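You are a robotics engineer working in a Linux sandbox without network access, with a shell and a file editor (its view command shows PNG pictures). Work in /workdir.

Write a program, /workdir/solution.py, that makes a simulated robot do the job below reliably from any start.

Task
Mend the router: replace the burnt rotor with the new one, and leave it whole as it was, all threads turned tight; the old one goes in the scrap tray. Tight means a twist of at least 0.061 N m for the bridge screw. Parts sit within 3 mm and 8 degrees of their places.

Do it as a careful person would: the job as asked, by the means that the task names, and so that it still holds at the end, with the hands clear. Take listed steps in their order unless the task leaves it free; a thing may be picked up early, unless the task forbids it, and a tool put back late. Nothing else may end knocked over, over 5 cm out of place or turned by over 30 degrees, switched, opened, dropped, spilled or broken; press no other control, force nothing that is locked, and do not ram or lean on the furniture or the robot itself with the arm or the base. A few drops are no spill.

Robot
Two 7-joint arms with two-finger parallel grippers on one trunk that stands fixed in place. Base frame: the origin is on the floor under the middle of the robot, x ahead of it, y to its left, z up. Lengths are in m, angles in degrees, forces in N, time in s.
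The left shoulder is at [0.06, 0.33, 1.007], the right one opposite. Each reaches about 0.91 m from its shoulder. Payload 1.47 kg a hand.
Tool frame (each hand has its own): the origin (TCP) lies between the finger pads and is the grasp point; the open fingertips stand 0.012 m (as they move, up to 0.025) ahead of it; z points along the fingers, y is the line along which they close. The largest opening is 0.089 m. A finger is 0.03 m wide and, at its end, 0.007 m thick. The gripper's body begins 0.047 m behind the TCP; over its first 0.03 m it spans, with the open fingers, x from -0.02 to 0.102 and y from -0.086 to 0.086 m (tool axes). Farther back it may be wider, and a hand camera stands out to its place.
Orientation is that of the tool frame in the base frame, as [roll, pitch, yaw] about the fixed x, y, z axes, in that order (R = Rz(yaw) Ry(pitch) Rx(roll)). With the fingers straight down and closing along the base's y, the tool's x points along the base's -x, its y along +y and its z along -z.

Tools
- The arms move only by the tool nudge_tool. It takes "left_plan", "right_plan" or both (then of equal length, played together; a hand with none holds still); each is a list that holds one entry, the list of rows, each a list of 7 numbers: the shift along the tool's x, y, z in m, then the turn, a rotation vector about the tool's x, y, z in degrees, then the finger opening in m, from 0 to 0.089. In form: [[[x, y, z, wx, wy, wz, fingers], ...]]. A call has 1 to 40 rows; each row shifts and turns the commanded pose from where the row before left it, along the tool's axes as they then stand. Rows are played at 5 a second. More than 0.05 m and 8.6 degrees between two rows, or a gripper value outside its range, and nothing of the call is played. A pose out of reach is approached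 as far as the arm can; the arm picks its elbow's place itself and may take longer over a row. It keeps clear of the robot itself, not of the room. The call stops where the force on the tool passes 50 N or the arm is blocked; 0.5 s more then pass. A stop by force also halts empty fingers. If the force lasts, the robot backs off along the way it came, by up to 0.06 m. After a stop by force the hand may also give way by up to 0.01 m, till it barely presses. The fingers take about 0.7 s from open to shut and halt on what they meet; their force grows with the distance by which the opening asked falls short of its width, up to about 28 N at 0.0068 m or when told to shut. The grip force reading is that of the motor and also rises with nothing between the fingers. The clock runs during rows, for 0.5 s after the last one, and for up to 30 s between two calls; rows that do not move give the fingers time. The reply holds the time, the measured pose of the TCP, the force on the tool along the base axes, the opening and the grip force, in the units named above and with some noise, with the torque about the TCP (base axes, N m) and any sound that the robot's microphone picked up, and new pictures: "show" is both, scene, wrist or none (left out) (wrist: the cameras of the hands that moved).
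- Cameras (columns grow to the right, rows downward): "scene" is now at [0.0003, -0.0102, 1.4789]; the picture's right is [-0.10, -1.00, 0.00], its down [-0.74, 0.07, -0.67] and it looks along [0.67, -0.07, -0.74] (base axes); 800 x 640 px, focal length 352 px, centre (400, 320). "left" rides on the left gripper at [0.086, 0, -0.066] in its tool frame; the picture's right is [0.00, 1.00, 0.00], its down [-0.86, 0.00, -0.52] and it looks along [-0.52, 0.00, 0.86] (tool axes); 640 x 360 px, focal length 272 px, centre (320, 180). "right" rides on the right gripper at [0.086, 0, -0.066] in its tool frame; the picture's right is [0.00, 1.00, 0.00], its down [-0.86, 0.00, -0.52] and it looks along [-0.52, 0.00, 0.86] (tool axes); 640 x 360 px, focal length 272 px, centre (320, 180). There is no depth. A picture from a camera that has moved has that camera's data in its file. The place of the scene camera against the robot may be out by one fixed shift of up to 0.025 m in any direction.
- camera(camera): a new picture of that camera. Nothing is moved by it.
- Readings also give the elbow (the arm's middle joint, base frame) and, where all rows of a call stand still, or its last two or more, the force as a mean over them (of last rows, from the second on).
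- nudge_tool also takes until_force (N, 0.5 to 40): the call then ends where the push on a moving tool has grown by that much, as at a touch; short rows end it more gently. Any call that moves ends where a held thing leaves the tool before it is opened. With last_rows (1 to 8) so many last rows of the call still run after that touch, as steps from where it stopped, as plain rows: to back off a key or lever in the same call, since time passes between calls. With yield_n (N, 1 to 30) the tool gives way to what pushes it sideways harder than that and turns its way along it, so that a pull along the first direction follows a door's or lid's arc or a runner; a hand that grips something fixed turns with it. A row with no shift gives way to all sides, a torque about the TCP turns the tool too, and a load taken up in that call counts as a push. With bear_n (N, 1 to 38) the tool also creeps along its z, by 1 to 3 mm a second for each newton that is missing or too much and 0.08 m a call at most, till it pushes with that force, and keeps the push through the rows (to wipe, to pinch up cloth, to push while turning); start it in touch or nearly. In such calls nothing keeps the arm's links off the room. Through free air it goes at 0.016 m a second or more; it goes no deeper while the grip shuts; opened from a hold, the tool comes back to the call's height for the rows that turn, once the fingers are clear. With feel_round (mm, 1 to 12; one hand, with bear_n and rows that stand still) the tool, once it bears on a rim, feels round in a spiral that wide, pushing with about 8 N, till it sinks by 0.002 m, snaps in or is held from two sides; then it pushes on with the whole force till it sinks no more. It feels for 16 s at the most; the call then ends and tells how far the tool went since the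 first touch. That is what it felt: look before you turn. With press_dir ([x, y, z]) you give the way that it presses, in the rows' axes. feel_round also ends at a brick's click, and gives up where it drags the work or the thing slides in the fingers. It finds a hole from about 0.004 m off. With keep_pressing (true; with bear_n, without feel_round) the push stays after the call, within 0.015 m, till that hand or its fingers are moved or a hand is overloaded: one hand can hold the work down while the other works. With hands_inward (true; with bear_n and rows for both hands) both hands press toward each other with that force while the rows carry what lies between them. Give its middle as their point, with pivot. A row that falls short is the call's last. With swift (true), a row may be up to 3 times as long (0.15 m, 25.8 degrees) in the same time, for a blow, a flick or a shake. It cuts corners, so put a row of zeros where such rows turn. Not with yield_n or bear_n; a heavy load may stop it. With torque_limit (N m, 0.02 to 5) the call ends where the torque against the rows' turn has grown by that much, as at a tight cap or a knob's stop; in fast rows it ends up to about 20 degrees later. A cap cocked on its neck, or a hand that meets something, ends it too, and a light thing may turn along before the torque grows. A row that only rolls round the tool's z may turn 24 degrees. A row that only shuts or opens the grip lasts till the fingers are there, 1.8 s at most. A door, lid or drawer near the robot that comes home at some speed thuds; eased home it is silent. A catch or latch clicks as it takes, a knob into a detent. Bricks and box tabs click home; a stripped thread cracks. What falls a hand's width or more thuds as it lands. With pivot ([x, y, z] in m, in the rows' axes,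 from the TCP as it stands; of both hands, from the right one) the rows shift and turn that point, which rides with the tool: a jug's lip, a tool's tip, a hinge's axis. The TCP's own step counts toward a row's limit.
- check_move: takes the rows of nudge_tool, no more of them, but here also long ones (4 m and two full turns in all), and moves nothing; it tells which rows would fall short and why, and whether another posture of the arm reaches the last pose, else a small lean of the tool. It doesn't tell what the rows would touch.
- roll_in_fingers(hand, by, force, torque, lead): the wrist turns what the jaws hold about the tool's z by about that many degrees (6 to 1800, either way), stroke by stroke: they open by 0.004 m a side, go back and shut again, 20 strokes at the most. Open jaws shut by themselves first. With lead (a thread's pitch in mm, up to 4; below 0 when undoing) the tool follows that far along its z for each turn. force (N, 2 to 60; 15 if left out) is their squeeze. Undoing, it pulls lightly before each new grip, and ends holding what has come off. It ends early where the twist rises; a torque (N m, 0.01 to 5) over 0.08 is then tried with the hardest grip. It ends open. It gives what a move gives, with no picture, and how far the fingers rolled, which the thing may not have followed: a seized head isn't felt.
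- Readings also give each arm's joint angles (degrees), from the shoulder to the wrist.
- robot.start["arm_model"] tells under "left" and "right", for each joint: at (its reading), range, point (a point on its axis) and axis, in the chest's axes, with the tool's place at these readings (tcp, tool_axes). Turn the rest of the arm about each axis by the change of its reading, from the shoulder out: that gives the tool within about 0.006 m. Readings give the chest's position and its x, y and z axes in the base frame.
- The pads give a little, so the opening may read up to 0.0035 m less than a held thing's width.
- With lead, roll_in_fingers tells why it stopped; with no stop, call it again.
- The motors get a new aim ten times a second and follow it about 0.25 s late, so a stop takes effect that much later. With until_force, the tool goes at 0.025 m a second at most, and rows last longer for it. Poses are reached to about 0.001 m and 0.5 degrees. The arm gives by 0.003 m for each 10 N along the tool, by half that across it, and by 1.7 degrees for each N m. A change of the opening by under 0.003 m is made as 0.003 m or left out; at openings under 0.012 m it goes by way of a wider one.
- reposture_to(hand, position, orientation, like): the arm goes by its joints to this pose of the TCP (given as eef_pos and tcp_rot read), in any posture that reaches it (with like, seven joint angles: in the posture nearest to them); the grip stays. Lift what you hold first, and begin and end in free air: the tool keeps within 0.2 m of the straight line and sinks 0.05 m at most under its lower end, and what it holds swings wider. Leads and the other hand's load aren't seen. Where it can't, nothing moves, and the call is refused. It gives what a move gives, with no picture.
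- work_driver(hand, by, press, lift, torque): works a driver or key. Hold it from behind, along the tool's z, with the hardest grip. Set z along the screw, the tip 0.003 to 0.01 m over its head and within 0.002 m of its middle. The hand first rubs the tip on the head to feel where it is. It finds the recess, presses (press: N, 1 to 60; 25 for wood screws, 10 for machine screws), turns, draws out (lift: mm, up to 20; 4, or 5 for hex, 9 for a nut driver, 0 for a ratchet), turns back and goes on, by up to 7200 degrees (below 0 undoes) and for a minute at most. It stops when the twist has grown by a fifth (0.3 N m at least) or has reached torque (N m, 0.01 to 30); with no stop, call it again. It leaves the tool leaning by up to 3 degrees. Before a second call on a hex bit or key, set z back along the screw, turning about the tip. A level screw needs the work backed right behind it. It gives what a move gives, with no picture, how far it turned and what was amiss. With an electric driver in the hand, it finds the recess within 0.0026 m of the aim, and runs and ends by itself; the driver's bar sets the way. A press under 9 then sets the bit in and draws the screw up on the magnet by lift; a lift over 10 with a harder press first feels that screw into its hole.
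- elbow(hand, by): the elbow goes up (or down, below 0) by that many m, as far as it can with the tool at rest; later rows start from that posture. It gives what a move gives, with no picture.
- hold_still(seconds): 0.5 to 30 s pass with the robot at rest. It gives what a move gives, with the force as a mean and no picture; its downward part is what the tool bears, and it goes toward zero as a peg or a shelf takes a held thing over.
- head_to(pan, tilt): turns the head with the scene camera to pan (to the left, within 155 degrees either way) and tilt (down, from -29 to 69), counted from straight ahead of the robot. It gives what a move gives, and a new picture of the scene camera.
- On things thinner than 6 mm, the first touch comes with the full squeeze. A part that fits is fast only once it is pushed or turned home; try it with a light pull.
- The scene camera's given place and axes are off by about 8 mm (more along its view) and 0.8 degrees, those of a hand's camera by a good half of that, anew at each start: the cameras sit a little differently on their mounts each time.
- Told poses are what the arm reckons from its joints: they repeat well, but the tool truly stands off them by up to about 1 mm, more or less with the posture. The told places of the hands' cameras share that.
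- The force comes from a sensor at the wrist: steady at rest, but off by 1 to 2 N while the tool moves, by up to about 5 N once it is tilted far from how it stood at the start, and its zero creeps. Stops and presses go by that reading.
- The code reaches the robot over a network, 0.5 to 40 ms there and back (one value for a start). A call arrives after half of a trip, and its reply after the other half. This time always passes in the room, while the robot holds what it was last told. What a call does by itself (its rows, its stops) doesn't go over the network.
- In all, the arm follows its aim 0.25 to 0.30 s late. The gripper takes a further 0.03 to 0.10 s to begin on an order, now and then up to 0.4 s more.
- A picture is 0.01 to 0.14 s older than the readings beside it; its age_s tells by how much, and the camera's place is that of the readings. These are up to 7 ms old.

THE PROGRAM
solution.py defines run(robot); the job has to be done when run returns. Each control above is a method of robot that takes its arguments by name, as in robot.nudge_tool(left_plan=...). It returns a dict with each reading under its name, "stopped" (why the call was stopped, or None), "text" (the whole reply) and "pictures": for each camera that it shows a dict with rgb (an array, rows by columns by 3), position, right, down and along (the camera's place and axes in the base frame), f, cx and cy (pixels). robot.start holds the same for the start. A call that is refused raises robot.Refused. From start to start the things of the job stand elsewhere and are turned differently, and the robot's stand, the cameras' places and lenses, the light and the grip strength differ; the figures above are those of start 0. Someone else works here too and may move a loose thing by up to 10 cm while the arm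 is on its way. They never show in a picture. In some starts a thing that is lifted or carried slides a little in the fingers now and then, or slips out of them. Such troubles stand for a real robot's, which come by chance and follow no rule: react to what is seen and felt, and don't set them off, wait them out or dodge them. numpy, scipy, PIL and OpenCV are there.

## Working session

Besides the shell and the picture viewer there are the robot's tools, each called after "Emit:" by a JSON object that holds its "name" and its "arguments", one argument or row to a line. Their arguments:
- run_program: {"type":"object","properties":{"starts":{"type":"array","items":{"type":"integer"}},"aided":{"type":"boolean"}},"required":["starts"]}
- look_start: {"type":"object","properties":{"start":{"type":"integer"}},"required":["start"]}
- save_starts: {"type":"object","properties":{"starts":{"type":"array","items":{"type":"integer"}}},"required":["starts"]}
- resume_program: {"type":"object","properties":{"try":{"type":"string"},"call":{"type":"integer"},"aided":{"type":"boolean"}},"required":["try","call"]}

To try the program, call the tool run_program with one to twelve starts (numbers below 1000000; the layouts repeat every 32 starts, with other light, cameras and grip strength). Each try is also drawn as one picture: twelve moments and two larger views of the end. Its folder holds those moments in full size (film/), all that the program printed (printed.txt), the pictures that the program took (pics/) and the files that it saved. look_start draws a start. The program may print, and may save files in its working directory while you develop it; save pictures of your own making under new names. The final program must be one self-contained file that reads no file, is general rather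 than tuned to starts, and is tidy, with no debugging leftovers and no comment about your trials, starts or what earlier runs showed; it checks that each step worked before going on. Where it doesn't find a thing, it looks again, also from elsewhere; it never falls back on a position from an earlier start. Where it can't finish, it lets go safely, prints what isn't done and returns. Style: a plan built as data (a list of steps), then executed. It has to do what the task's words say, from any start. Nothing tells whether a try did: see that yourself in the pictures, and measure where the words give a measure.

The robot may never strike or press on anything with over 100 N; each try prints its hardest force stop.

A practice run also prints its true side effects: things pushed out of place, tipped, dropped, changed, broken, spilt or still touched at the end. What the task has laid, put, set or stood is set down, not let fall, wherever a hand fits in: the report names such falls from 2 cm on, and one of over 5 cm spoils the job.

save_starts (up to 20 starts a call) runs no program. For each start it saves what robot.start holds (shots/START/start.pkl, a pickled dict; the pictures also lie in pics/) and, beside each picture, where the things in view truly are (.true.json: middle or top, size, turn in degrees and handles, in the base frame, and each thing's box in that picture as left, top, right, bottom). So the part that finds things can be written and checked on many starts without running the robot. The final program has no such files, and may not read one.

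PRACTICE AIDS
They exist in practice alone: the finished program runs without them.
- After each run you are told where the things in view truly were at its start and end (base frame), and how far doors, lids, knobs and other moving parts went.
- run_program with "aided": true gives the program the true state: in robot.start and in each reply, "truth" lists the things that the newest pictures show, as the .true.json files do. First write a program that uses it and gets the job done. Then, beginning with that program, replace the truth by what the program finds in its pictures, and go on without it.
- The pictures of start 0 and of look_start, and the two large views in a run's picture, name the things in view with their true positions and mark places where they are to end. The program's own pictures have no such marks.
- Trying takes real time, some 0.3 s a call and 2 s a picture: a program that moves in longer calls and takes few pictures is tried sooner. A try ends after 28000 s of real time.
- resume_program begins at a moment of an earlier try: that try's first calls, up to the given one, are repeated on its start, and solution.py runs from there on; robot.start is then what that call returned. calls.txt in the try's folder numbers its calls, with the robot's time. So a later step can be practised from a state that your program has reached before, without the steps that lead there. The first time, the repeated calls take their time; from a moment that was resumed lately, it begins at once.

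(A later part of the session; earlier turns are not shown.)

```bash
cd /workdir; cmp solution.py old/final_066.py && echo final-in-place; for s in 227 228 230; do d=runs/066_start$s; echo "$s cam: $(grep camera $d/calls.txt | awk '{printf "%d ", $2}' | cut -c1-420)"; done
timeout 40 python - <<'E'
import glob,cv2,numpy as np
def L(s): return sorted(glob.glob(f'runs/066_start{s}/pics/*_left.png'),key=lambda f:int(f.split('/')[-1].split('_')[0]))[1:]
def tile(f,s,crop=False):
    im=cv2.imread(f); im=im[70:200,205:435] if crop else im
    im=cv2.resize(im,(320,180)); cv2.putText(im,f"{s} {f.split('/')[-1][:-9]}",(3,14),0,0.5,(0,255,255),1); return im
T=[tile(L(s)[-2],s,True) for s in (224,225,226,227,228,229,230,231,239,248)]
T+=T[:2]
for s in (227,228,230):
    F=L(s)[6:]; T+=[tile(F[int(i)],s) for i in np.linspace(0,len(F)-1,18)]
cv2.imwrite('v/a.jpg',np.vstack([np.hstack(T[i:i+6]) for i in range(0,len(T),6)]))
E
```

```text
final-in-place
227 cam: 6 8 14 18 22 26 49 58 67 368 376 384 393 400 409 419 428 435 456 463 465 473 476 498 502 505 509 544 546 554 557 566 591 598 599 606 612 627 630 631 638 644 656 1081 1274 1292 1294 1303 1311 1330 
228 cam: 6 9 14 18 22 26 48 57 66 371 378 387 396 403 411 422 431 437 457 463 465 472 476 486 492 513 520 522 528 535 549 552 554 560 567 578 1047 1068 1072 1075 1079 1151 1169 1170 1179 1187 1206 
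230 cam: 6 9 14 18 22 26 49 59 68 367 374 382 391 398 407 417 426 433 453 459 461 468 472 482 508 515 517 523 529 544 547 549 555 561 574 931 935 939 943 1029 1033 1036 1040 2979 2983 2987 2991 3014 3018 3021 3025 3105 3109 3113 3117 3194 3198 3202 3206 3283 3431 3452 3453 3462 3470 3490 
```

View /workdir/v/a.jpg

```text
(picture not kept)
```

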